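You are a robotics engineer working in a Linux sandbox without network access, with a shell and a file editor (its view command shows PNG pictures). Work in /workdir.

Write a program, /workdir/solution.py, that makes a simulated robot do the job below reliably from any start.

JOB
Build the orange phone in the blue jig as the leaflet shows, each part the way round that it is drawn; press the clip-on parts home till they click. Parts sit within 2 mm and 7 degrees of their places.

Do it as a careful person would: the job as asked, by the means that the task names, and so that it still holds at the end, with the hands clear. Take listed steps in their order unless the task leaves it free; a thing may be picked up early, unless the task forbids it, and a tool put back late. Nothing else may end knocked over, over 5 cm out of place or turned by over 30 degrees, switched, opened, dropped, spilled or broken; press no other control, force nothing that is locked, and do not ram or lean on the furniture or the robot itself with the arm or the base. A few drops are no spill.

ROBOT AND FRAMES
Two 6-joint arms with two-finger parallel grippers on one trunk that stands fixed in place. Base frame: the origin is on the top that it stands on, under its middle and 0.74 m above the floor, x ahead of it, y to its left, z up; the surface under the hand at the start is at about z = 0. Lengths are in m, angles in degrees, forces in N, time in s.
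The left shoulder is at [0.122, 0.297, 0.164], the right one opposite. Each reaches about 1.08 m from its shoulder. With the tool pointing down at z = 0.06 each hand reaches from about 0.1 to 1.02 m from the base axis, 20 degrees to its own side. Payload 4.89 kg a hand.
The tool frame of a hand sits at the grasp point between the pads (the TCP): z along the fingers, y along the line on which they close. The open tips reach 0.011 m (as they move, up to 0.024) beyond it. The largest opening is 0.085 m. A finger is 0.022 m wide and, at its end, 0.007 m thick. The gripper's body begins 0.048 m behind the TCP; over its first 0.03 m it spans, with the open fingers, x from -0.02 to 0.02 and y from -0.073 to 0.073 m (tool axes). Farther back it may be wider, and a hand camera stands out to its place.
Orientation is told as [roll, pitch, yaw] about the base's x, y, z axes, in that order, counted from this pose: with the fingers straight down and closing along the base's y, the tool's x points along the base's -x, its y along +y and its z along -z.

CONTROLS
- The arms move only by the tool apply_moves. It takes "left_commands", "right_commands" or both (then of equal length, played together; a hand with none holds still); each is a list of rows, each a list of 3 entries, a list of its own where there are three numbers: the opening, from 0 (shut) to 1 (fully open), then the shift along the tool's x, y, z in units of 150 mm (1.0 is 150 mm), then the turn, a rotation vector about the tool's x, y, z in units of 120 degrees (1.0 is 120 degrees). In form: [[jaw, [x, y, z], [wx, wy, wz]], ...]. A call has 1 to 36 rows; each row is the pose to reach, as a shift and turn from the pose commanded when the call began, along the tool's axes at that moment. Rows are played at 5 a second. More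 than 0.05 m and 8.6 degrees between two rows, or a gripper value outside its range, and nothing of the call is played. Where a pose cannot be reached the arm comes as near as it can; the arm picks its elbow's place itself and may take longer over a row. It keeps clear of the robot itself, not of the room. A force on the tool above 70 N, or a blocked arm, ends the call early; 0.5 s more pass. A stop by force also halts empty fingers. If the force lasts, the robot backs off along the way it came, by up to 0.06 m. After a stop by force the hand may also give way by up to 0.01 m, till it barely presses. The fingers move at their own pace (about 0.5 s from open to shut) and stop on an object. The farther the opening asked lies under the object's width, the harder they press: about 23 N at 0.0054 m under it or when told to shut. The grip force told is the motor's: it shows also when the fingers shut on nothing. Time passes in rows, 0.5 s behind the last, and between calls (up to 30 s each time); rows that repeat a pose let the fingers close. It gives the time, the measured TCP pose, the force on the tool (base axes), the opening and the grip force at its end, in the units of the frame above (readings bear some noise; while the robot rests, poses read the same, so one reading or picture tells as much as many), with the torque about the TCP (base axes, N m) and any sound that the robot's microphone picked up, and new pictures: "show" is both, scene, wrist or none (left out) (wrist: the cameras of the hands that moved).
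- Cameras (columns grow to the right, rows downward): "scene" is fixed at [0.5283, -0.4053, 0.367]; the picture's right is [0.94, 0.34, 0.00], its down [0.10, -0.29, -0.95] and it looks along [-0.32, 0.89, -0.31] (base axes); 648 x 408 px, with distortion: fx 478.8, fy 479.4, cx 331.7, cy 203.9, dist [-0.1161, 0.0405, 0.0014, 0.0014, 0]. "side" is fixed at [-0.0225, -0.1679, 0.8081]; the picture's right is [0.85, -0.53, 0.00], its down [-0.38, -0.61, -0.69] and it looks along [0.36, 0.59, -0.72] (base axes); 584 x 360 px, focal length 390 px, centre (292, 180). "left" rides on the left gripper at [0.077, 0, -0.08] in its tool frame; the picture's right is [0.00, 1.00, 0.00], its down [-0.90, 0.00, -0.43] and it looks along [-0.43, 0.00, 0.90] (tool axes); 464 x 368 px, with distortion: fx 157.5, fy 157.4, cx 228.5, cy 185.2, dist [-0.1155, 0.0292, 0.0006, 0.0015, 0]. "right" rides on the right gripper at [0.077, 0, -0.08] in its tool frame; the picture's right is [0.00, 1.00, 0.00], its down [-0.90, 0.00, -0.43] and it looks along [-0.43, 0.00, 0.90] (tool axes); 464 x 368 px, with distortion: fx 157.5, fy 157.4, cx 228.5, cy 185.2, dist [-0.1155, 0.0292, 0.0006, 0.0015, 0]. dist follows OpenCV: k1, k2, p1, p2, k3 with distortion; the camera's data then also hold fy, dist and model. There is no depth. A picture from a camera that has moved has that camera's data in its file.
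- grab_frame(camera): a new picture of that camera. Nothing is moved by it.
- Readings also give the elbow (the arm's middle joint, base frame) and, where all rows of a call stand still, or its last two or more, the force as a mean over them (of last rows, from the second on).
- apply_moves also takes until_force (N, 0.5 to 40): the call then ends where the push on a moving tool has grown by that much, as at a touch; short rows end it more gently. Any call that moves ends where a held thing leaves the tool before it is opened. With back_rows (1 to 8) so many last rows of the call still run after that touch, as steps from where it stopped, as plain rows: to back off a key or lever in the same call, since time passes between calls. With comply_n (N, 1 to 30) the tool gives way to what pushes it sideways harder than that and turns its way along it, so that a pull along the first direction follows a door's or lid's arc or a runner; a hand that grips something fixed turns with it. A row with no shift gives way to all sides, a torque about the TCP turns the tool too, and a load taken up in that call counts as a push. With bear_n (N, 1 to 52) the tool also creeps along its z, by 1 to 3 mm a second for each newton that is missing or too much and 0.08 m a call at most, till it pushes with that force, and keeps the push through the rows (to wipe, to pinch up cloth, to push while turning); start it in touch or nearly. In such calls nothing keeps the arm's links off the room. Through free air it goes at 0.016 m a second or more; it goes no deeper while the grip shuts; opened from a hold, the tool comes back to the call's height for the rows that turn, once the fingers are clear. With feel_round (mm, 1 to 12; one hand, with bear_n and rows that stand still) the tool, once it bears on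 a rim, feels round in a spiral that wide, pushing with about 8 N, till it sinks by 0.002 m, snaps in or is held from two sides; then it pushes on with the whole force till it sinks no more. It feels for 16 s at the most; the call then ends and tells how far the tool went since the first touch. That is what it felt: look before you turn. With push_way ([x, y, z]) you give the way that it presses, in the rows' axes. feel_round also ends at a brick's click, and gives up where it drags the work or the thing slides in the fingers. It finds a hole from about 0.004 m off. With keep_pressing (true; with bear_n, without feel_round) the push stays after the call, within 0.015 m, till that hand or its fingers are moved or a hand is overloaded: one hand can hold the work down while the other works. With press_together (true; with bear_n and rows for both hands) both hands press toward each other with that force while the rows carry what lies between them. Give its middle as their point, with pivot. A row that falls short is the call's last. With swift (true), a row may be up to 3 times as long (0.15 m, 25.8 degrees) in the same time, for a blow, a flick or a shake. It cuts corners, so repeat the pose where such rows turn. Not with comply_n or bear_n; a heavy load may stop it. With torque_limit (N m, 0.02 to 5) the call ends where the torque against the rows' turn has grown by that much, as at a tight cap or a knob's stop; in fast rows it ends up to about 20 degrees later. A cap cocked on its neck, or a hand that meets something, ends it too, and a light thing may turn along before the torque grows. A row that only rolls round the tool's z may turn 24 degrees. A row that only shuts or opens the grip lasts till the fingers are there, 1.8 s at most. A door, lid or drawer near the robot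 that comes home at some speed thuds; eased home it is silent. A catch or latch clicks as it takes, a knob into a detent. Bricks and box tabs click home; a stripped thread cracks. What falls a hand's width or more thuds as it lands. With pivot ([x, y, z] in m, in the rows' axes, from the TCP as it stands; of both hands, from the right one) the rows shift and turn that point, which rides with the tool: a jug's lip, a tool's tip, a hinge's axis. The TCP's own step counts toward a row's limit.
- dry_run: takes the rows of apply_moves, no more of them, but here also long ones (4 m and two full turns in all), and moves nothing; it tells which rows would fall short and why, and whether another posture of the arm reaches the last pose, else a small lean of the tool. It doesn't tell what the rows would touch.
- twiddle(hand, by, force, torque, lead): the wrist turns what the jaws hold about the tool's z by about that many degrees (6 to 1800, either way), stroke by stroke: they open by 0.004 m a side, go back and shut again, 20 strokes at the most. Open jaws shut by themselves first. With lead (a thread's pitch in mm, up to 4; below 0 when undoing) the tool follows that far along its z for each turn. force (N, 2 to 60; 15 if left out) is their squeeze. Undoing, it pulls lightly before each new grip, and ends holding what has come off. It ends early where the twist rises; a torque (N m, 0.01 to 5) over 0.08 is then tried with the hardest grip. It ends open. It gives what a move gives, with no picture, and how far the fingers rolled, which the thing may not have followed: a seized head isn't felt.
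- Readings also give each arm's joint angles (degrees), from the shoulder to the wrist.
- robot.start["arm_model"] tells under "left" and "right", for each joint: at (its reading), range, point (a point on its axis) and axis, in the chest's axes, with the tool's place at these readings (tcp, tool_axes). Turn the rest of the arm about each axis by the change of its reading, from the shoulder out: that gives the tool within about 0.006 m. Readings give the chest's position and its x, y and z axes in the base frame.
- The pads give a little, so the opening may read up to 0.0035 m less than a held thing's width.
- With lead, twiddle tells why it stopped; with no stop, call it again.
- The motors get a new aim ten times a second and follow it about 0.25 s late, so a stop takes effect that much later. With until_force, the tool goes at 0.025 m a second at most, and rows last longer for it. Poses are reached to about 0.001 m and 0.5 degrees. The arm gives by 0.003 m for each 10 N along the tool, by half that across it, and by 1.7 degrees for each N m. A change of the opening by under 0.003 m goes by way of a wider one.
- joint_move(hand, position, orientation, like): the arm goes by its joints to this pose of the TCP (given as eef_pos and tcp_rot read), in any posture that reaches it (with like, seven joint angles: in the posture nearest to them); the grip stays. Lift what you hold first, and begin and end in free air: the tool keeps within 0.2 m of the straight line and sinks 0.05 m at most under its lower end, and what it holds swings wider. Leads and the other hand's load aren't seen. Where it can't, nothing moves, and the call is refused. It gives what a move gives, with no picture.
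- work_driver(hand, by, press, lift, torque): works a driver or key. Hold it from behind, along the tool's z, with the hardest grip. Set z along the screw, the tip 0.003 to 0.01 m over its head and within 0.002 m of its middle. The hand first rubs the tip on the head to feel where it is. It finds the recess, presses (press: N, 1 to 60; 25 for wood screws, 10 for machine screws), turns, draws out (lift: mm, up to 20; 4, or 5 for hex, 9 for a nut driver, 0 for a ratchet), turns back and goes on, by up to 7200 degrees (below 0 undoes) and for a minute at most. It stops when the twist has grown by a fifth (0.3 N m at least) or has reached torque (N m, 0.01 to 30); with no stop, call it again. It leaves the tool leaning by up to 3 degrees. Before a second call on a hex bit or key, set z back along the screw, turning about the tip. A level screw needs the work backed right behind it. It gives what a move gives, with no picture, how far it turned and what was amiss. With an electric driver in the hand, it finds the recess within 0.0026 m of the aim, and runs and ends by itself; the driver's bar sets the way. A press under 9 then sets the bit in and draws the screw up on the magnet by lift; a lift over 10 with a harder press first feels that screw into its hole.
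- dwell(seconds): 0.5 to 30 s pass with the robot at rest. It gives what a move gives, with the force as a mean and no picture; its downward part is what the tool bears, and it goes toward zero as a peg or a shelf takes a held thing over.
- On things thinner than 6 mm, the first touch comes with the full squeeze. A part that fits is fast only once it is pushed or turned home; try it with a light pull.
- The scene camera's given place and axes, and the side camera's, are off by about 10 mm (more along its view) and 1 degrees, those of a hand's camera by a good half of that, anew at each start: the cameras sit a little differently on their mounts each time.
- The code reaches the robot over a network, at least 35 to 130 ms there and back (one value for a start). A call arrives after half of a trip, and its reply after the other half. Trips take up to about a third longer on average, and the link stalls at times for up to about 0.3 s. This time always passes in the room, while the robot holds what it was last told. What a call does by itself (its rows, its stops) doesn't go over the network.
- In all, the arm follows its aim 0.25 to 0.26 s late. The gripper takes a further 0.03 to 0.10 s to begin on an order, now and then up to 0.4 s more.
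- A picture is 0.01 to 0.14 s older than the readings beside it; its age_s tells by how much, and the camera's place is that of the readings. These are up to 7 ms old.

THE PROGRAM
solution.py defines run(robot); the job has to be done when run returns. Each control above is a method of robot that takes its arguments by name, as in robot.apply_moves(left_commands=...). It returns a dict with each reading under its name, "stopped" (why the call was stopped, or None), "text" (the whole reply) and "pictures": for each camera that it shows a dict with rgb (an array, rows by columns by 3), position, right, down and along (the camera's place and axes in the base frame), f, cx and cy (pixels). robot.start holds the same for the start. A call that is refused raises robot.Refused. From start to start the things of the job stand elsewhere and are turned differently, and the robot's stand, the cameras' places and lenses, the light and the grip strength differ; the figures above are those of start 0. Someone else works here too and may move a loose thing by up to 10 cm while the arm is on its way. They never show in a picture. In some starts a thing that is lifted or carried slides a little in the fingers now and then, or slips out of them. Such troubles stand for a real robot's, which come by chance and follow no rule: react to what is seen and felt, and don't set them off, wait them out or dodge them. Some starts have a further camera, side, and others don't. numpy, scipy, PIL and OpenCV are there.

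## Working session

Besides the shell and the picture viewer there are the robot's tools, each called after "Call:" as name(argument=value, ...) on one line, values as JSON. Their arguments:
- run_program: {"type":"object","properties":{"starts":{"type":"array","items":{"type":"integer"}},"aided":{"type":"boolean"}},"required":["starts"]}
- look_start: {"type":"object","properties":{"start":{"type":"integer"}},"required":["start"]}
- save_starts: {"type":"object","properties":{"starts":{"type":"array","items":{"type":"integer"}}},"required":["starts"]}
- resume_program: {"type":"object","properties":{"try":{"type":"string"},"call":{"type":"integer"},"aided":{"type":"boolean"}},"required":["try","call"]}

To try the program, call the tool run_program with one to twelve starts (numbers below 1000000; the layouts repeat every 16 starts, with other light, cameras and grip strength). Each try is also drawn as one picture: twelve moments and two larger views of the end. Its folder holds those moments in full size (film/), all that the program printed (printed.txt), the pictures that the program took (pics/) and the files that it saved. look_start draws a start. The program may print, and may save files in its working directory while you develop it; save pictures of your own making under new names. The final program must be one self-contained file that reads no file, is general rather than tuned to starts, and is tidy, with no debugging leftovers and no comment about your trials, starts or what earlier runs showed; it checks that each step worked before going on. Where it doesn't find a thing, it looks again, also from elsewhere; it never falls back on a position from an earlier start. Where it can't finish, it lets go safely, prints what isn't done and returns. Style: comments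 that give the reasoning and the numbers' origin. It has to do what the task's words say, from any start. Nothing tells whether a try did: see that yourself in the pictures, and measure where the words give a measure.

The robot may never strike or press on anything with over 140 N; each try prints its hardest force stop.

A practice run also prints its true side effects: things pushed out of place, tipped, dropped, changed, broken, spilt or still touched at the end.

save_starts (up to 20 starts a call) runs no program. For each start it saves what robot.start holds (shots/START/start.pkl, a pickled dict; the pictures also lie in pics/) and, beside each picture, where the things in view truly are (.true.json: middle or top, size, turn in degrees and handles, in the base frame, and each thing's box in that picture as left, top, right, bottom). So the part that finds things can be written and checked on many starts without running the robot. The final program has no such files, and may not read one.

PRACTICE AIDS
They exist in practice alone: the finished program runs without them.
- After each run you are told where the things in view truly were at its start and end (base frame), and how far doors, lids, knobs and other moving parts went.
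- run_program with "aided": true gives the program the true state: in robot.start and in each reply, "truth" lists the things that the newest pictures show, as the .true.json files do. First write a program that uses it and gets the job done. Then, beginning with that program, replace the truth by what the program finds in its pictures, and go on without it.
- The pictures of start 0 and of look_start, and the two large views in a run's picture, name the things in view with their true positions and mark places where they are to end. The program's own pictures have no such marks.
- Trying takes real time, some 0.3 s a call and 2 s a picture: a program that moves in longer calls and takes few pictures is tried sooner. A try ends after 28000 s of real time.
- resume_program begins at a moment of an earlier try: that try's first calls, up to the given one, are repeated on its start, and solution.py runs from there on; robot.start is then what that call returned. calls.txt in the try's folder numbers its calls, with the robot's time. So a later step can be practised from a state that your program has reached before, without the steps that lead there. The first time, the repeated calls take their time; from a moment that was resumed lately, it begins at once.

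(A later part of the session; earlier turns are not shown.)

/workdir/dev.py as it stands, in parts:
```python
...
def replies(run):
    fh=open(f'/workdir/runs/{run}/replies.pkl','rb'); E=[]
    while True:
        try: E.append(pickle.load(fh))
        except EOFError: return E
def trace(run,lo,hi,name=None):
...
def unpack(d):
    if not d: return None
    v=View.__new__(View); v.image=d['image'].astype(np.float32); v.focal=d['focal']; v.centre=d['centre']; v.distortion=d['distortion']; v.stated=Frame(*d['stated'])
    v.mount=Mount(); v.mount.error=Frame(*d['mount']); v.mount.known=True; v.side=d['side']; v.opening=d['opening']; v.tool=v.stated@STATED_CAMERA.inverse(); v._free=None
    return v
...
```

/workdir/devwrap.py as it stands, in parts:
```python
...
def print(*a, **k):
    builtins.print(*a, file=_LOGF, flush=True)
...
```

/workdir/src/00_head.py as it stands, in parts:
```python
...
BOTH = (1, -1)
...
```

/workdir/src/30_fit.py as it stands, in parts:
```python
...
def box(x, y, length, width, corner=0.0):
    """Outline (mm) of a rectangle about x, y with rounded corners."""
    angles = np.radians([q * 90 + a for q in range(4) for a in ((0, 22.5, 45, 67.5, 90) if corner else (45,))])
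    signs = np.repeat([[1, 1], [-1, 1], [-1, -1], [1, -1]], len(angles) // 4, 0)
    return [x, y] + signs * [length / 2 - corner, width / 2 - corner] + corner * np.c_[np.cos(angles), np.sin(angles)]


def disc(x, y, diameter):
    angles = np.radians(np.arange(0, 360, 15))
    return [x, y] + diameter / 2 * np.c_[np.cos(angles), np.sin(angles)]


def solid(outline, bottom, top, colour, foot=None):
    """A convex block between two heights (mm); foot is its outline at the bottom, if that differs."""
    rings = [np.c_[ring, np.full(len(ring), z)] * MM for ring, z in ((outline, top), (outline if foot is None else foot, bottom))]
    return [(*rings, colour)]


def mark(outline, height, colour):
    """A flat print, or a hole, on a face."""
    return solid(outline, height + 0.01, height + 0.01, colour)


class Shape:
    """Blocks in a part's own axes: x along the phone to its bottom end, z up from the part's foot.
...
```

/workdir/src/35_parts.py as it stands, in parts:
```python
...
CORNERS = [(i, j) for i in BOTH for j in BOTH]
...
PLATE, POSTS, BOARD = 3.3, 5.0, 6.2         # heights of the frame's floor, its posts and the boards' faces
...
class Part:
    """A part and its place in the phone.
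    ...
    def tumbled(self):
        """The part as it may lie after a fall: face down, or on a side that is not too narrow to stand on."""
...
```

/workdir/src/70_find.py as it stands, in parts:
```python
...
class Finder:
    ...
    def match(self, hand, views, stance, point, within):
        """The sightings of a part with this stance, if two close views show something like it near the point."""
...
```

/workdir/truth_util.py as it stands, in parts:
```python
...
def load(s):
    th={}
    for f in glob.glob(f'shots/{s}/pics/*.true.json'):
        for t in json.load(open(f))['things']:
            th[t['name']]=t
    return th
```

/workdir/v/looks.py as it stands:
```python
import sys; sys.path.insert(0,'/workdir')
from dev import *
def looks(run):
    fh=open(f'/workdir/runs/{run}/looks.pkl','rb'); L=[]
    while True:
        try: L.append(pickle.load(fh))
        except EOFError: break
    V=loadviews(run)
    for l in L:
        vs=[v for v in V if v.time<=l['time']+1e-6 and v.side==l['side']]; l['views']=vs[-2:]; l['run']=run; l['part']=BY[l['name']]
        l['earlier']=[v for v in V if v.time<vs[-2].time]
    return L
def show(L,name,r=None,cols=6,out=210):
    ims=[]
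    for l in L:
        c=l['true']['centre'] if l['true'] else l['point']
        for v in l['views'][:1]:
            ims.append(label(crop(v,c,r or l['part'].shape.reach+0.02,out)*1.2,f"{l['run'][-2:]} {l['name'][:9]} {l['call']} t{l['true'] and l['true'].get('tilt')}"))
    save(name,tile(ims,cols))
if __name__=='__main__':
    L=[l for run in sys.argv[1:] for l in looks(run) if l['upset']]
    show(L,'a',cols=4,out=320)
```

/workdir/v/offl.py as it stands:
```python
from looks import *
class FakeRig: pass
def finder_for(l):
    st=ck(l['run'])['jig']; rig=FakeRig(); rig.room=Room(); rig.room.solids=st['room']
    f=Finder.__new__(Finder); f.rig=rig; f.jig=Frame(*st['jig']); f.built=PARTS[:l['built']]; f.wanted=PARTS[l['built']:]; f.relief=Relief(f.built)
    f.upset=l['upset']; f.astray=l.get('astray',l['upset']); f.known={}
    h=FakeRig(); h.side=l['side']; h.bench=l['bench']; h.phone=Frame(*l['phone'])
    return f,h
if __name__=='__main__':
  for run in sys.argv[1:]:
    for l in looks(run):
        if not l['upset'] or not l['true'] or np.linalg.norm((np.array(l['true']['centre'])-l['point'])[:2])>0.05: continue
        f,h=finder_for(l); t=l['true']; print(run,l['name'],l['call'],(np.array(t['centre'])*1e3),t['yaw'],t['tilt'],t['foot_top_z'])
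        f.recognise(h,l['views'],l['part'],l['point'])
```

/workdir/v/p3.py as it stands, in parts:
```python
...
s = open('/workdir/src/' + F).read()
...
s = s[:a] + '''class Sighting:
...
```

View /workdir/v/a.png

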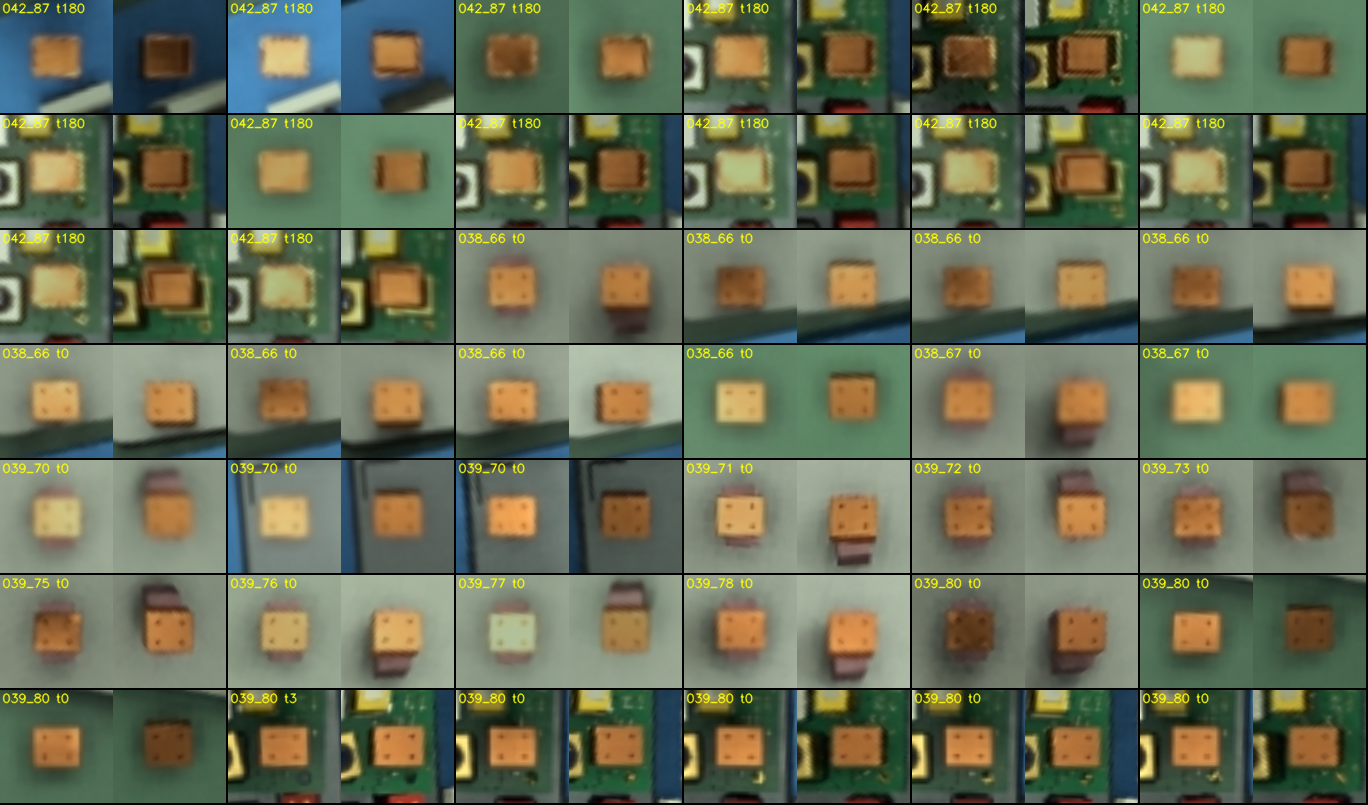

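```bash
cd /workdir/v; cat > t13.py <<'E'
from offl import *
D=[l for l in pickle.load(open('shields2.pkl','rb')) if l['crops']]
D.sort(key=lambda l:(l['name'],l['true']['tilt']<90))
def dots(l,r=1.3):
    hx,hy=(2.5,3) if 'copper' in l['name'] else (4.5,4.5)
    out=[]
    for im,ok in l['crops']:
        g=np.log(im.mean(-1)+10); g=cv2.GaussianBlur(g,(0,0),1.0)
        k=int(round(r*4))
        # a dot is darker than both neighbours, along both axes
        best=-1
        S=0
        per=[]
        for i,j in CORNERS:
            a,b=56+int(round(4*hx*i)),56+int(round(4*hy*j))
            W=lambda da,db: g[a+da-2:a+da+3,b+db-2:b+db+3]
            per.append(np.min([W(k,0),W(-k,0),W(0,k),W(0,-k)],0)-W(0,0))
        out.append(np.mean(per,0).max())
    return out
for r in (1.0,1.25,1.5):
  for name in ('copper shield','square shield'):
    for down in (1,0):
        v=np.array([dots(l,r) for l in D if l['name']==name and (l['true']['tilt']>90)==down])
        if len(v): print(r,name,down,np.sort(v.max(1)*1000).round().astype(int).tolist())
E
python3 t13.py
```

```text
1.0 copper shield 1 [-51, -44, -38, -38, -35, -34, -33, -27, -25, -23, -19, -9, 3, 7]
1.0 copper shield 0 [13, 23, 24, 26, 35, 35, 40, 42, 45, 46, 59, 60, 65, 66, 67, 69, 75, 80, 83, 86, 89, 92, 95, 96, 97, 99, 100, 118, 121, 121, 122, 123, 124, 132, 138, 148, 152, 161, 162, 165, 165, 178, 187, 197, 214, 217, 250]
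1.0 square shield 0 [6, 17, 24, 32, 33, 34, 34, 35, 46, 48, 52, 55, 58, 59, 59, 66, 70, 70, 73, 75, 78, 82, 83, 85, 87, 87, 96, 100, 107, 109, 117, 123, 124, 134, 140, 146, 183, 189, 198, 212, 243, 249]
1.25 copper shield 1 [-63, -58, -53, -52, -52, -49, -48, -42, -32, -21, -14, 0, 8, 14]
1.25 copper shield 0 [15, 22, 26, 31, 37, 40, 43, 52, 56, 58, 70, 72, 76, 85, 86, 92, 95, 98, 98, 105, 110, 120, 122, 123, 123, 130, 132, 134, 146, 151, 151, 151, 163, 165, 167, 182, 184, 192, 198, 199, 203, 215, 226, 230, 254, 270, 296]
1.25 square shield 0 [25, 34, 34, 44, 45, 45, 47, 48, 63, 63, 69, 74, 79, 79, 80, 80, 95, 96, 98, 101, 102, 104, 105, 112, 112, 113, 122, 124, 138, 142, 148, 151, 163, 171, 174, 190, 219, 223, 233, 252, 283, 297]
1.5 copper shield 1 [-96, -79, -71, -71, -70, -64, -54, -47, -28, -26, -13, -4, 10, 34]
1.5 copper shield 0 [6, 19, 21, 27, 28, 29, 37, 49, 55, 59, 73, 73, 78, 79, 96, 103, 105, 106, 106, 114, 123, 128, 130, 130, 131, 134, 138, 147, 148, 148, 152, 162, 163, 165, 180, 181, 186, 199, 201, 207, 209, 211, 226, 232, 273, 291, 306]
1.5 square shield 0 [31, 41, 51, 53, 54, 56, 57, 59, 74, 75, 77, 86, 86, 94, 94, 95, 112, 112, 116, 118, 119, 123, 123, 127, 130, 131, 137, 143, 156, 162, 164, 172, 185, 187, 191, 219, 234, 239, 249, 268, 306, 319]
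```

```bash
cd /workdir; cat src/30_fit.py src/38_search.py
```

```text
# ----------------------------------------------------------------------------------------------
# Shapes, and fitting them to pictures
# ----------------------------------------------------------------------------------------------
# Typical colours of top faces in balanced pictures.
PALETTE = dict(
    ground=(0, 0, 0), black=(39, 42, 38), glass=(32, 35, 32), plate=(80, 90, 84), post=(38, 42, 40), grey=(84, 91, 83),
    white=(160, 171, 152), steel=(155, 163, 143), gold=(170, 155, 85), brass=(165, 148, 72), copper=(155, 100, 52),
    red=(125, 47, 36), orange=(170, 97, 38), rust=(108, 55, 18), yellow=(158, 143, 50), cream=(180, 182, 138),
    green=(48, 116, 77), board=(38, 80, 48), teal=(48, 85, 82), blue=(45, 82, 115), navy=(50, 70, 100),
    azure=(47, 84, 130), purple=(72, 52, 92), slate=(48, 54, 52), lens=(32, 34, 48), ring=(32, 36, 35), leg=(22, 28, 24), hole=(35, 38, 31),
    text=(77, 112, 106))
METALS = ("steel", "brass", "copper", "gold")
GLARE = (170, 180, 158)     # seen from straight above, metal shines up to this white
BRIGHTNESS = (0.6, 1.6)     # a face in shade or with a sheen has this share of its typical brightness
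# Brightness, red against green, blue against both. Gloss and shade hardly change hue, so it counts more.
COLOUR_AXES = np.array([[0.33, 0.33, 0.33], [2.5, -2.5, 0], [-1.25, -1.25, 2.5]], np.float32).T


def box(x, y, length, width, corner=0.0):
    """Outline (mm) of a rectangle about x, y with rounded corners."""
    angles = np.radians([q * 90 + a for q in range(4) for a in ((0, 22.5, 45, 67.5, 90) if corner else (45,))])
    signs = np.repeat([[1, 1], [-1, 1], [-1, -1], [1, -1]], len(angles) // 4, 0)
    return [x, y] + signs * [length / 2 - corner, width / 2 - corner] + corner * np.c_[np.cos(angles), np.sin(angles)]


def disc(x, y, diameter):
    angles = np.radians(np.arange(0, 360, 15))
    return [x, y] + diameter / 2 * np.c_[np.cos(angles), np.sin(angles)]


def solid(outline, bottom, top, colour, foot=None):
    """A convex block between two heights (mm); foot is its outline at the bottom, if that differs."""
    rings = [np.c_[ring, np.full(len(ring), z)] * MM for ring, z in ((outline, top), (outline if foot is None else foot, bottom))]
    return [(*rings, colour)]


def mark(outline, height, colour):
    """A flat print, or a hole, on a face."""
    return solid(outline, height + 0.01, height + 0.01, colour)


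class Shape:
    """Blocks in a part's own axes: x along the phone to its bottom end, z up from the part's foot.

    level is the height (mm) of the face that shows most; sag is how far the foot hangs below a pedestal.
    """

    FINE = 3            # samples per cell and axis when drawing
    SIDE_SHADE = 0.6    # upright faces get about this share of a top face's light

    def __init__(self, level, *solids, sag=0.0):
        self.level, self.sag, self.face = level * MM, sag * MM, UP
        self.solids = sorted(sum(solids, []), key=lambda s: s[0][0, 2])
        self.colours = ["ground"] + sorted({colour for _, _, colour in self.solids})
        self.points = np.vstack([ring for top, foot, _ in self.solids for ring in (top, foot)])
        self.reach = np.linalg.norm(self.points[:, :2], axis=1).max()
        self.height = self.points[:, 2].max()
        paint = np.array([PALETTE[colour] for colour in self.colours], np.float32)
        metal = np.isin(self.colours, METALS)[:, None]
        self.paints = [paint]
        if metal.any() and self.reach < 0.013:      # on the larger things metal is a small share
            self.paints.append(np.where(metal, np.minimum(1.3 * paint + 55, GLARE), paint).astype(np.float32))

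    def tumbled(self, turn):
        """The shape as it lies after this rotation, with its lowest point at z = 0."""
        turned = self.points @ turn.T
        place, solids = Frame([*-(turned.min(0) + turned.max(0))[:2] / 2, -turned[:, 2].min()], turn), []
        for top, foot, colour in self.solids:
            corners = place(np.vstack([top, foot]))
            upper = corners[corners[:, 2] > corners[:, 2].max() - 0.3 * np.ptp(corners[:, 2]) - 1e-9]
            solids.append((upper[cv2.convexHull(np.float32(upper[:, :2] / MM), returnPoints=False)[:, 0]], corners, colour))
        widest = max((top for top, _, _ in solids), key=lambda top: cv2.contourArea(np.float32(top[:, :2] / MM)))
        shape = Shape(widest[:, 2].max() / MM, solids)
        shape.solids, shape.face = solids, turn @ UP
        return shape

    def cast(self, points, eye):
        """Where the rays from the eye through these points meet the level."""
        return eye[:2] + (points[:, :2] - eye[:2]) * (eye[2] - self.level) / np.maximum(eye[2] - points[:, 2:], MM)

    def lettered(self, shares):
        """The share of each cell that is not to be compared: text differs by maker, a lens by the lamp in it."""
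        return shares @ np.isin(self.colours, ("text", "lens")).astype(np.float32)

    def draw(self, eye, middle, size, step):
        """Each colour's share of each cell of a plan (as View.plan gives it), seen from the eye."""
        canvas = np.zeros(np.multiply(size, self.FINE), np.uint8)
        origin = (np.array(canvas.shape) - 1) / 2
        for top, foot, colour in self.solids[::1 if eye @ self.face > 0 else -1]:      # the farthest first
            rings = [((self.cast(ring, eye) - middle) * self.FINE / step + origin)[:, ::-1] for ring in (top, foot)]
            # Filling includes the outline's own samples, so it is drawn in by half a sample.
            rings = [((r - 0.5 * np.sign(np.round(r - r.mean(0), 3))) * 16).round().astype(np.int32) for r in rings]
            index = 2 * self.colours.index(colour)
            if foot[:, 2].min() < top[0, 2]:
                cv2.fillConvexPoly(canvas, cv2.convexHull(np.vstack(rings)), index + 1, shift=4)
            cv2.fillConvexPoly(canvas, rings[0], index, shift=4)
        rows, columns = np.ogrid[:canvas.shape[0], :canvas.shape[1]]
        count = 2 * len(self.colours)
        cells = (rows // self.FINE * size[1] + columns // self.FINE) * count + canvas
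        shares = np.bincount(cells.ravel(), minlength=size[0] * size[1] * count).reshape(*size, count)
        shares = shares.astype(np.float32) / self.FINE ** 2
        return shares[..., ::2] + self.SIDE_SHADE * shares[..., 1::2]


def blur(image, sigma):
    return cv2.GaussianBlur(image, (0, 0), sigma).reshape(image.shape)


class Comparison:
    """A shape drawn at a pose and compared with a view.

    Each colour's value is solved for, and only detail of about the size soft (m) or a pixel is
    compared, so light, colour cast, gloss and soft shadows hardly matter. Gives the normal equations
    (weight, pull) for a small shift and turn of the shape about its origin in the base's axes.
    """

    def __init__(self, view, shape, pose, soft=0.0):
        eye = pose.inverse()(view.camera.p)
        pixel = np.linalg.norm(eye - [0, 0, shape.level]) / view.focal[0]
        smooth = np.hypot(0.6 * pixel, soft)
        sigma = step = np.hypot(0.45 * pixel, smooth)       # the camera's own blur is about 0.45 pixels
        outline = shape.cast(shape.points, eye)
        low, high = outline.min(0) - 5 * sigma, outline.max(0) + 5 * sigma
        middle, size = (low + high) / 2, np.minimum((high - low) / step, 900).astype(int) + 1
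        fine = 1 if step < 1.2 * pixel else 3
        image, valid = view.plan(pose @ Frame([*middle, shape.level]), fine * size, step / fine)
        centres = np.s_[fine // 2::fine, fine // 2::fine]
        image, valid = blur(image, fine * smooth / step)[centres].copy(), valid[centres]
        shares = blur(shape.draw(eye, middle, size, step), 0.96)
        clear = cv2.erode(valid.astype(np.float32), np.ones((3, 3), np.uint8))[..., None]
        clear[shape.lettered(shares) > 0.25] = 0
        valid = (clear[..., 0] > 0) & (blur(shares[..., 0], 1.5) < 0.995)
        self.weight, self.pull, self.explained = np.zeros((6, 6)), np.zeros(6), 0.0
        self.shape, self.shares, self.colours = shape, shares[valid], image[valid] @ COLOUR_AXES
        if valid.sum() < 40:
            return
        means = (shares[valid] ** 3).T @ image[valid] / ((shares[valid] ** 3).sum(0)[:, None] + 1e-9)
        detail, layers = [a - 0.9 * blur(a * clear, 2.5) / (blur(clear, 2.5) + 1e-4) for a in (image, shares)]
        seen, drawn = detail[valid], layers[valid]
        trust = np.ones((len(seen), 1), np.float32)
        for _ in range(2):
            ridge = 0.15 * np.eye(len(means))
            colours = np.linalg.solve(drawn.T @ (drawn * trust) + ridge, drawn.T @ (seen * trust) + ridge @ means)
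            miss = seen - drawn @ colours.astype(np.float32)
            energy = np.zeros(size, np.float32)
            energy[valid] = (miss ** 2).sum(1)
            # Glints, neighbours and hard shadows leave large misses; those places count less.
            scale = 2 * energy[valid].mean() + 3.0
            trust = 1 / (1 + blur(energy, 1.0)[valid][:, None] / scale)
        predicted = layers @ colours.astype(np.float32)
        slopes = [cv2.Sobel(predicted, cv2.CV_32F, dx, 1 - dx, ksize=1)[valid] / (2 * step) for dx in (0, 1)]
        x, y = ((np.argwhere(valid) - (size - 1) / 2) * step + middle).T
        z, one, nil = shape.level + 0 * x, 1 + 0 * x, 0 * x
        rise = np.stack([nil, nil, one, y, -x, nil], 1) / (eye[2] - shape.level)
        motion = [np.stack([one, nil, nil, nil, z, -y], 1) + rise * (x - eye[0])[:, None],
                  np.stack([nil, one, nil, -z, nil, x], 1) + rise * (y - eye[1])[:, None]]
        # Neighbouring cells share their errors, so about ten of them count as one measurement.
        trust = trust[:, 0] / (10 * np.sum(trust * miss ** 2) / trust.sum() + 10)
        for slope, moves in zip(slopes, motion):
            self.pull -= moves.T @ (trust * (slope * miss).sum(1))
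            for other_slope, other_moves in zip(slopes, motion):
                self.weight += moves.T @ (other_moves * (trust * (slope * other_slope).sum(1))[:, None])
        axes = np.kron(np.eye(2), pose.R)
        self.weight, self.pull = axes @ self.weight @ axes.T, axes @ self.pull
        self.explained = 1 - np.sum(miss ** 2) / np.sum((seen - seen.mean(0)) ** 2)

    @property
    def likeness(self):
        """Like explained, but in the shape's usual colours: only the ground's and the brightness are free."""
        if not self.explained:
            return 0.0
        misses = []
        for paint in self.shape.paints:
            terms = np.dstack([self.shares[:, :1, None] * np.eye(3), self.shares @ paint @ COLOUR_AXES])
            amounts = np.linalg.lstsq(terms.reshape(-1, 4), self.colours.ravel(), rcond=None)[0]
            amounts[3] = np.clip(amounts[3], *BRIGHTNESS)
            misses.append(np.sum((terms @ amounts - self.colours) ** 2))
        return 1 - min(misses) / np.sum((self.colours - self.colours.mean(0)) ** 2)


def nudged(pose, change):
    """A pose shifted and turned about its origin by a six-vector (m, radians; base axes)."""
    return Frame(pose.p + change[:3], turn_by(np.degrees(change[3:])) @ pose.R)


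def offset(pose, reference):
    return np.r_[pose.p - reference.p, np.radians(turn_of(pose.R @ reference.R.T))]


SOFTS = (1.2 * MM, 0.6 * MM, 0.0)     # blurred pictures pull from farther off, sharp ones tell most


def fit(views, shape, guess, free, softs=SOFTS):
    """The pose at which the shape agrees best with the views, and the last comparisons.

    free names what may change, in the guess's own axes: x, y, z for shifts and X, Y, Z for turns.
    """
    moves = np.kron(np.eye(2), guess.R)[:, ["xyzXYZ".index(name) for name in free]]
    # A weak pull (5 mm, 10 degrees) toward the guess keeps in place what the pictures do not tell.
    prior = np.diag(1 / np.repeat([5 * MM, np.radians(10)], 3) ** 2)
    pose = guess
    for soft in softs:
        for _ in range(6):
            compared = [Comparison(view, shape, pose, soft) for view in views]
            weight = prior + sum(c.weight for c in compared)
            pull = sum(c.pull for c in compared) - prior @ offset(pose, guess)
            change = moves @ np.linalg.solve(moves.T @ weight @ moves, moves.T @ pull)
            moved = np.linalg.norm(change[:3]) + shape.reach * np.linalg.norm(change[3:])
            pose = nudged(pose, change * min(1.0, (2 * soft + MM) / (moved + 1e-9)))
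            if moved < 0.03 * MM + 0.15 * soft:
                break
    return pose, compared


def calibrate(views, shape, pose):
    """Finds a hand camera's mount, and the place and yaw of a shape lying level, from views of it."""
    mount = views[0].mount
    for soft in np.repeat([6, 3, 1.2, 0.0], 5) * MM:
        weight, pull = np.diag(1 / np.repeat([0.02, 0.05, 0.05], 3) ** 2), np.zeros(9)
        for view in views:
            # To a picture, moving the camera is the same as moving the shape the other way.
            camera, moves = view.camera, np.zeros((6, 9))
            moves[:3, :3] = moves[3:, 3:6] = -camera.R
            moves[:3, 3:6] = -np.cross(camera.R.T, pose.p - camera.p).T
            moves[0, 6] = moves[1, 7] = moves[5, 8] = 1
            compared = Comparison(view, shape, pose, soft)
            weight += moves.T @ compared.weight @ moves
            pull += moves.T @ compared.pull
        change = np.linalg.solve(weight, pull)
        mount.error = mount.error @ nudged(Frame(), change[:6])
        pose = nudged(pose, np.r_[change[6:8], 0, 0, 0, change[8]])
    return pose, [Comparison(view, shape, pose).explained for view in views]
# ----------------------------------------------------------------------------------------------
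# Searching pictures for a shape
# ----------------------------------------------------------------------------------------------
SEARCH_LEVEL = 0.012        # about the middle between the tops of parts on the bench and on pedestals
TRAY = np.array([133, 144, 127], np.float32)
GRAIN = 10                  # the variance that the pictures' grain leaves in a cell


def templates(shape, paints, symmetry, step, pixel):
    """For each yaw: the shape's colours from straight above, the ground's share, and a window round it."""
    half = int(shape.reach / step) + 4
    shares = shape.draw(np.array([0, 0, 1.0]), np.zeros(2), (2 * half + 1,) * 2, step)
    # From one yaw to the next the far corner moves by about two cells.
    yaws = np.linspace(0, symmetry, max(1, round(np.radians(symmetry) * shape.reach / step / 2)), endpoint=False)
    for paint in paints:
        layers = blur(np.dstack([shares @ paint @ COLOUR_AXES, 1 - shares[..., 0], shape.lettered(shares)]), 0.8)
        layers[..., 1:3] = blur(layers[..., 1:3], 0.7 * pixel / step)     # the cameras smear hue more than brightness
        for yaw in yaws:
            turned = cv2.warpAffine(layers, cv2.getRotationMatrix2D((half, half), yaw, 1), layers.shape[:2])
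            cover, text = turned[..., 3], turned[..., 4]
            shade = 1 - 0.4 * blur(cover, 0.004 / step)     # a soft shadow lies round each thing
            yield yaw, turned[..., :3].transpose(2, 0, 1), (1 - cover) * shade, np.minimum(1, 3 * blur(cover, 1.5)) - 0.9 * text


def strangeness(ground):
    """Squared distance of colours (first axis) from those of bench, tray or both, in light or shade."""
    usual = np.array([BENCH, TRAY]) @ COLOUR_AXES
    amounts = np.tensordot(np.linalg.pinv(usual.T), ground, 1)
    light = amounts.sum(0)
    tray = np.clip(amounts[1] / np.maximum(light, 0.1), -0.2, 1.1)
    return ((ground - np.clip(light, 0.55, 1.5) * np.tensordot(usual.T, [1 - tray, tray], 1)) ** 2).sum(0)


def search(view, shape, symmetry, count, near=None, within=0.0, any_ground=False):
    """The places in a view that look most like the shape: (score, point, yaw) each.

    The score is the share of the contrast in the window that the shape explains, given the best ground
    colour and brightness. The points lie at SEARCH_LEVEL, or as high as the point to stay near.
    """
    centre = Frame([*view.camera.p[:2], SEARCH_LEVEL] if near is None else near)
    height = view.camera.p[2] - centre.p[2]
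    step = max(0.9 * height / view.focal[0], np.ptp(shape.points[:, :2], axis=0).min() / (10 if near is None else 16))
    # Unless it is to stay near a point, the search goes out to 45 degrees from the vertical.
    size = cv2.getOptimalDFTSize(2 * int(((height if near is None else within) + shape.reach) / step) + 9)
    fine = 1 if step < 1.5 * height / view.focal[0] else 3
    image, valid = view.plan(centre, (fine * size,) * 2, step / fine)
    image = blur(cv2.resize(image, (size, size), interpolation=cv2.INTER_AREA), 0.5) @ COLOUR_AXES
    valid = cv2.resize(valid.astype(np.float32), (size, size), interpolation=cv2.INTER_AREA)
    image, power, valid = [rfft2(layers) for layers in (image.transpose(2, 0, 1), (image ** 2).sum(-1), valid)]

    def summed(spectrum):
        """For each place of the template's corner, the sum over the template."""
        return irfft2(spectrum, (size, size))[..., :size - len(window) + 1, :size - len(window) + 1]

    best = best_yaw = 0
    paints = shape.paints[:1] if near is None else shape.paints
    for yaw, paint, ground, window in templates(shape, paints, symmetry, step, height / view.focal[0]):
        area, bare = window.sum(), np.sum(ground ** 2 * window)
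        overlap = np.tensordot(paint, ground * window, 2)[:, None, None] / bare
        paint = paint - ground * overlap
        kernels = rfft2(np.array([*paint * window, ground * window / bare, window]), (size, size)).conj()
        along, round_it = summed((image * kernels[:3]).sum(0)), summed(image * kernels[3])
        norm, total = np.sum(paint ** 2 * window), summed(power * kernels[4])
        gain = np.clip(along / norm, *BRIGHTNESS)
        miss = total - bare * (round_it ** 2).sum(0) - 2 * gain * along + gain ** 2 * norm
        miss += 0 if any_ground else bare * strangeness(round_it - gain * overlap)
        contrast = total - (summed(image * kernels[4]) ** 2).sum(0) / area
        score = 1 - (miss + GRAIN * area) / (contrast + GRAIN * area)
        score[summed(valid * kernels[4]) < 0.9 * area] = 0
        best, best_yaw = np.maximum(best, score), np.where(score > best, yaw, best_yaw)
    found = []
    for _ in range(count):
        cell = np.unravel_index(best.argmax(), best.shape)
        if best[cell] > 0:
            found.append((best[cell], centre([*(np.array(cell) - (len(best) - 1) / 2) * step, 0]), best_yaw[cell]))
        cv2.circle(best, (int(cell[1]), int(cell[0])), len(window) // 2, 0, -1)
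    return found
```

```bash
cd /workdir/v; cat > t14.py <<'E'
from offl import *
D=pickle.load(open('shields.pkl','rb'))
def can(length, width, colour, hole_x, hole_y, t=0.4):
    walls=[solid(box(i*(length-t)/2,0,t,width),0,3.5,colour)+solid(box(0,i*(width-t)/2,length,t),0,3.5,colour) for i in BOTH]
    return Shape(3.9,*walls,solid(box(0,0,length,width),3.5,3.9,colour), *[mark(disc(hole_x * i, hole_y * j, 1.15), 3.9, "black") for i, j in CORNERS])
NEW={'copper shield':Part("copper shield", can(9.8, 11.8, "copper", 2.5, 3), (-37, -16, BOARD), 180, (9.8, 11.8, 3.9), clips=True),
 'square shield':Part("square shield", can(17.7, 17.7, "steel", 4.5, 4.5), (-21.5, 6.5, BOARD), 90, (17.7, 17.7, 3.9), clips=True)}
res={}
for l in D:
    l['views']=[unpack(v) for v in l['views']]; part=NEW[l['name']]
    f,h=finder_for(l); up=f.match(h,l['views'],BY[l['name']],l['point'],0.045); dn=f.match(h,l['views'],part.tumbled[0],l['point'],0.045)
    g=lambda s,k: getattr(s[0],k) if s else 0
    res.setdefault((l['name'],l['true']['tilt']>90),[]).append((g(up,'merit')-g(dn,'merit'),g(up,'agreed')-g(dn,'agreed')))
for k,v in res.items():
    print(k); print(' ',(np.sort(np.array(v)[:,0])*100).round().astype(int).tolist());print(' ',(np.sort(np.array(v)[:,1])*100).round().astype(int).tolist())
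E
time python3 t14.py
```

```text
('square shield', False)
  [-1, 1, 1, 1, 1, 2, 2, 2, 2, 3, 3, 3, 3, 3, 3, 3, 4, 4, 4, 4, 4, 5, 5, 5, 5, 5, 5, 6, 6, 6, 6, 7, 7, 7, 8, 9, 9, 11, 36, 44, 45, 48]
  [-5, -1, 0, 0, 0, 1, 1, 1, 2, 2, 3, 3, 3, 3, 4, 4, 4, 4, 5, 5, 5, 6, 7, 7, 7, 7, 8, 8, 9, 9, 10, 10, 11, 11, 11, 14, 14, 14, 33, 44, 47, 52]
('copper shield', False)
  [-5, -3, -1, -1, 0, 0, 0, 0, 0, 1, 1, 1, 1, 1, 1, 1, 1, 1, 1, 2, 2, 2, 2, 2, 2, 2, 2, 3, 3, 3, 3, 3, 3, 4, 4, 4, 4, 4, 4, 4, 5, 5, 5, 6, 6, 6, 6, 7]
  [-6, -2, 0, 0, 0, 1, 1, 2, 3, 3, 3, 3, 3, 4, 4, 4, 4, 4, 4, 5, 5, 5, 5, 5, 6, 6, 6, 6, 6, 6, 6, 7, 7, 7, 7, 8, 8, 8, 9, 10, 10, 10, 10, 12, 12, 12, 13, 13]
('copper shield', True)
  [-8, -6, -5, -4, -4, -3, -3, -2, -2, -1, 0, 0, 0, 0]
  [-14, -12, -7, -6, -6, -5, -3, -3, -1, -1, 1, 2, 2, 2]
real	0m37.032s
user	0m36.915s
sys	0m0.256s
```

```bash
cd /workdir/v; grep -l "pop" ../runs/*/log.txt | tr '\n' ' '; echo; grep -H -B3 "heard: .*pop" ../runs/04*/log.txt ../runs/03[0-9]*/log.txt | cut -c1-190 | head -80; python3 - <<'E'
from offl import *
for n,tag,kw,r in replies('042_start87'):
    if 800<=n<=845 and r.get('truth'):
        tr=r['truth']; tr=tr.get('things',tr) if isinstance(tr,dict) else tr
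        if n in (803,812,826,831,832,833,837,841): print(n,[(t['name'][-12:],(np.array(t['centre'])*1e3).round().tolist(),t.get('tilt')) for t in tr if any(k in t['name'] for k in('camera','shield','card','main b'))])
trace('042_start87',824,835)
E
```

```text
../runs/027_start16/log.txt ../runs/027_start19/log.txt ../runs/031_start48/log.txt ../runs/031_start52/log.txt ../runs/039_start71/log.txt ../runs/039_start80/log.txt ../runs/042_start87/log.txt ../runs/042_start90/log.txt 
../runs/042_start87/log.txt-  press 9N: 1.22 []
../runs/042_start87/log.txt-  press 16N: 1.02 []
../runs/042_start87/log.txt-  press 28N: 0.42 []
../runs/042_start87/log.txt:   >> 832 heard: pop
--
../runs/042_start90/log.txt-  lift [ 0.11  0.16 -0.18]
../runs/042_start90/log.txt-  in hand [ 0.   -0.57  0.  ] expl 0.58 w 0.4 f 20.4
../runs/042_start90/log.txt-  in hand [-0.   -0.45  0.  ] expl 0.48 w 0.4 f 20.7
../runs/042_start90/log.txt:   >> 734 heard: pop
--
../runs/031_start48/log.txt-      T in hand [1.  0.1 3.6] yaw 0 tilt 0
../runs/031_start48/log.txt-  in hand [ 0.    2.78 -0.  ] expl 0.30 w 0.4 f 20.9
../runs/031_start48/log.txt-      T in hand [ 0.8 -1.7  4.2] yaw 1 tilt 1
../runs/031_start48/log.txt:   >> 473 heard: pop
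--
../runs/031_start52/log.txt-  in hand [ 0.03 -0.    0.  ] expl 0.76 w 0.4 f 10.8
../runs/031_start52/log.txt-  in hand [0.03 0.   0.  ] expl 0.47 w 0.4 f 11.0
../runs/031_start52/log.txt-  down [-0.16  0.01  0.51] [-0.1  -0.33  1.13] ['snap']
../runs/031_start52/log.txt:   >> 860 heard: pop
--
../runs/039_start71/log.txt-  in hand [-0.65  0.    0.  ] expl 0.70 w 0.3 f 25.5
../runs/039_start71/log.txt-      T in hand [-0.4 -0.6  2.6] yaw 0 tilt 0
../runs/039_start71/log.txt-  down [0.15 0.35 1.41] [-0.18 -0.01  0.98] ['snap']
../runs/039_start71/log.txt:   >> 481 heard: pop
--
../runs/039_start80/log.txt-      T in hand [-0.1  0.6  2.2] yaw 1 tilt 0
../runs/039_start80/log.txt-  in hand [-0.21 -0.    0.  ] expl 0.80 w -0.2 f 17.9
../runs/039_start80/log.txt-      T in hand [0.4 0.4 2.8] yaw 0 tilt 0
../runs/039_start80/log.txt:   >> 668 heard: pop
../runs/039_start80/log.txt-  down [0.13 0.18 0.72] [-0.23  0.07  2.26] ['snap', 'pop']
../runs/039_start80/log.txt:   >> 670 heard: pop
--
../runs/039_start80/log.txt-      T lies [314. 472.  24.] yaw -90.0 tilt 0 z [0.022, 0.026] asked [315. 473.] jig [-37. -17.] call 784
../runs/039_start80/log.txt-  left seen [0: [313.9 471.9  23.4] 90 tilt 0.0 0.67 0.77] [1: [313.9 471.9  23.4] 90 tilt 0.0 0.67 0.78]
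../runs/039_start80/log.txt-  hover [-0.47 -0.47  0.  ] expl 0.86
../runs/039_start80/log.txt:   >> 790 heard: pop
--
../runs/039_start80/log.txt-  lift [ 0.02 -0.3  -0.14]
../runs/039_start80/log.txt-  in hand [0.33 0.   0.  ] expl 0.73 w -0.0 f 21.4
../runs/039_start80/log.txt-  in hand [0.18 0.   0.  ] expl 0.48 w -0.0 f 21.4
../runs/039_start80/log.txt:   >> 978 heard: pop
--
../runs/039_start80/log.txt-  placed [0.   0.03] -0.2 expl 0.75; phone [-0.01 -0.31] 0.01 ['snap', 'pop']
../runs/039_start80/log.txt-  press 4N: 0.60 ['snap', 'pop', 'snap']
../runs/039_start80/log.txt-  press 10N: 0.50 ['snap', 'pop', 'snap']
../runs/039_start80/log.txt:   >> 988 heard: pop
--
../runs/039_start80/log.txt-  lift [ 0.17 -0.12  0.15]
../runs/039_start80/log.txt-  in hand [-0.55  0.    0.  ] expl 0.72 w 0.1 f 21.4
../runs/039_start80/log.txt-  in hand [-0.67 -0.    0.  ] expl 0.43 w 0.1 f 21.0
../runs/039_start80/log.txt:   >> 1045 heard: pop
--
../runs/039_start80/log.txt-  placed [0.16 0.16] -0.0 expl 0.63; phone [ 0.04 -0.02] -0.10 ['snap', 'pop']
../runs/039_start80/log.txt-  press 4N: 0.70 ['snap', 'pop', 'snap']
../runs/039_start80/log.txt-  press 10N: 0.40 ['snap', 'pop', 'snap']
../runs/039_start80/log.txt:   >> 1055 heard: pop
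--
../runs/039_start80/log.txt-  in hand [-0.88  0.    0.  ] expl 0.78 w 0.1 f 22.4
../runs/039_start80/log.txt-  in hand [-0.99 -0.    0.  ] expl 0.50 w 0.1 f 22.2
../runs/039_start80/log.txt-  down [-0.15 -0.76  0.47] [ 0.44 -4.3   1.98] ['snap']
../runs/039_start80/log.txt:   >> 1106 heard: pop
../runs/039_start80/log.txt-  placed [0.04 0.03] 0.2 expl 0.72; phone [-0.01 -0.15] -0.07 ['snap', 'pop']
../runs/039_start80/log.txt-  press 4N: 0.74 ['snap', 'pop', 'snap']
../runs/039_start80/log.txt-  press 9N: 0.44 ['snap', 'pop', 'snap']
../runs/039_start80/log.txt:   >> 1115 heard: pop
--
../runs/039_start80/log.txt-  placed [0.08 0.24] -0.5 expl 0.59; phone [ 0.06 -0.05] -0.01 []
../runs/039_start80/log.txt-  press 4N: 0.98 ['snap']
../runs/039_start80/log.txt-  press 10N: 0.78 ['snap']
../runs/039_start80/log.txt:   >> 1165 heard: pop
--
../runs/039_start80/log.txt-  in hand [ 0.8 -0.  -0. ] expl 0.70 w 0.6 f 21.4
../runs/039_start80/log.txt-  in hand [0.66 0.   0.  ] expl 0.44 w 0.6 f 22.3
../runs/039_start80/log.txt-  down [-0.32 -0.11  0.7 ] [0.12 0.36 2.21] ['snap']
../runs/039_start80/log.txt:   >> 1233 heard: pop
../runs/039_start80/log.txt-  placed [ 0.03 -0.03] -0.3 expl 0.75; phone [ 0.38 -0.16] -0.10 ['snap', 'pop']
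../runs/039_start80/log.txt-  press 4N: 0.72 ['snap', 'pop', 'snap']
../runs/039_start80/log.txt-  press 9N: 0.52 ['snap', 'pop', 'snap']
../runs/039_start80/log.txt:   >> 1243 heard: pop
--
803 [('elfie camera', [347.0, 394.0, 22.0], 0), ('n main board', [330.0, 365.0, 23.0], 0), ('main camera', [346.0, 375.0, 25.0], 0), ('wide camera', [330.0, 375.0, 25.0], 0), ('quare shield', [336.0, 357.0, 24.0], 0), ('opper shield', [425.0, 370.0, 2.0], 180), ('card reader', [320.0, 356.0, 24.0], 0)]
812 [('elfie camera', [347.0, 394.0, 22.0], 0), ('n main board', [330.0, 365.0, 23.0], 0), ('main camera', [346.0, 375.0, 25.0], 0), ('wide camera', [330.0, 375.0, 25.0], 0), ('quare shield', [336.0, 357.0, 24.0], 0), ('opper shield', [315.0, 373.0, 30.0], 179), ('card reader', [320.0, 356.0, 24.0], 0)]
826 [('elfie camera', [347.0, 394.0, 22.0], 0), ('n main board', [330.0, 365.0, 23.0], 0), ('main camera', [347.0, 376.0, 25.0], 0), ('wide camera', [330.0, 376.0, 25.0], 0), ('quare shield', [337.0, 357.0, 24.0], 0), ('opper shield', [316.0, 372.0, 26.0], 180), ('card reader', [321.0, 357.0, 24.0], 0)]
831 [('elfie camera', [347.0, 394.0, 22.0], 0), ('n main board', [330.0, 365.0, 22.0], 0), ('main camera', [347.0, 375.0, 25.0], 0), ('wide camera', [330.0, 375.0, 25.0], 0), ('quare shield', [337.0, 357.0, 24.0], 0), ('opper shield', [317.0, 372.0, 25.0], 179), ('card reader', [321.0, 356.0, 24.0], 0)]
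832 [('elfie camera', [347.0, 394.0, 22.0], 0), ('n main board', [330.0, 365.0, 23.0], 0), ('main camera', [346.0, 375.0, 25.0], 0), ('wide camera', [330.0, 375.0, 25.0], 0), ('quare shield', [336.0, 357.0, 24.0], 0), ('opper shield', [316.0, 372.0, 26.0], 180), ('card reader', [320.0, 356.0, 24.0], 0)]
833 [('elfie camera', [347.0, 394.0, 22.0], 0), ('n main board', [330.0, 365.0, 23.0], 0), ('main camera', [346.0, 375.0, 25.0], 0), ('wide camera', [330.0, 375.0, 25.0], 0), ('quare shield', [336.0, 357.0, 24.0], 0), ('opper shield', [316.0, 372.0, 26.0], 180), ('card reader', [320.0, 356.0, 24.0], 0)]
837 [('elfie camera', [347.0, 394.0, 22.0], 0), ('n main board', [330.0, 365.0, 23.0], 0), ('main camera', [346.0, 375.0, 25.0], 0), ('wide camera', [330.0, 375.0, 25.0], 0), ('quare shield', [336.0, 357.0, 24.0], 0), ('opper shield', [316.0, 372.0, 26.0], 180), ('card reader', [320.0, 356.0, 24.0], 0)]
841 [('elfie camera', [347.0, 394.0, 22.0], 0), ('n main board', [330.0, 365.0, 23.0], 0), ('main camera', [346.0, 375.0, 25.0], 0), ('wide camera', [330.0, 375.0, 25.0], 0), ('quare shield', [336.0, 357.0, 24.0], 0), ('opper shield', [316.0, 372.0, 26.0], 180), ('card reader', [320.0, 356.0, 24.0], 0)]
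824 l 4 {} t1470.8 [310.  372.5  67.1] w0.1 f26.8 [ 0.2  0.3 -0.1] rel [-5.9 -0.5 41.1] yaw -90 tilt 180 
825 l 2 {'until_force': 5} t1471.9 [310.9 372.6  54.7] w0.1 f26.5 [ 0.  -0.4  0.3] rel [-5.1 -0.6 28.7] yaw -90 tilt 180 
826 l 1 {} t1472.8 [311.9 372.4  54.6] w0.1 f26.5 [ 0.3  0.  -0.7] rel [-4.1 -0.3 28.6] yaw -90 tilt 180 
827 l 13 {'bear_n': 2} t1476.0 [311.8 372.3  51.9] w0.1 f25.1 [-0.2  0.3  0.7] rel [-4.2 -0.2 25.9] yaw -90 tilt 180 
828 l 4 {'bear_n': 5} t1477.5 [312.1 372.4  51.7] w0.1 f24.9 [0.5 0.6 2.7] rel [-3.9 -0.4 25.7] yaw -90 tilt 180 
829 l 4 {'bear_n': 10} t1478.9 [312.7 372.5  51.2] w0.1 f25.3 [-0.6 -0.4 12. ] rel [-3.3 -0.5 26.2] yaw -90 tilt 180 
830 l 4 {'bear_n': 18} t1480.4 [313.2 372.5  51. ] w0.1 f24.9 [-0.4 -0.5 17.2] rel [-3.7 -0.5 26. ] yaw -90 tilt 180 
831 l 4 {'bear_n': 30} t1481.8 [313.4 372.5  50.4] w0.1 f24.6 [-3.1 -0.3 30.8] rel [-3.4 -0.6 25.4] yaw -90 tilt 179 
832 l 3 {} t1483.1 [311.  372.1  59.8] w0.1 f25.8 [-0.3  0.4  0.4] rel [-5.  -0.  33.8] yaw -90 tilt 180 
833 l 3 {} t1484.3 [310.8 371.4  90. ] w0.1 f26.7 [-0.6  0.  -0.9] rel [-5.1  0.6 64. ] yaw -90 tilt 180 
834 l 19 {} t1489.0 [-75.3 200.4 301.6] w0.1 f26.2 [-0.3 -0.8 -0.3] rel [299.9 303.9 276.1] yaw 21 tilt 180 
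835 r 12 {} t1492.1 [254.7 341.2 124.2] w0.1 f27.3 [ 0.1  0.1 -0.2] rel [ 61.8 -31.   97.8] yaw 90 tilt 180 
```

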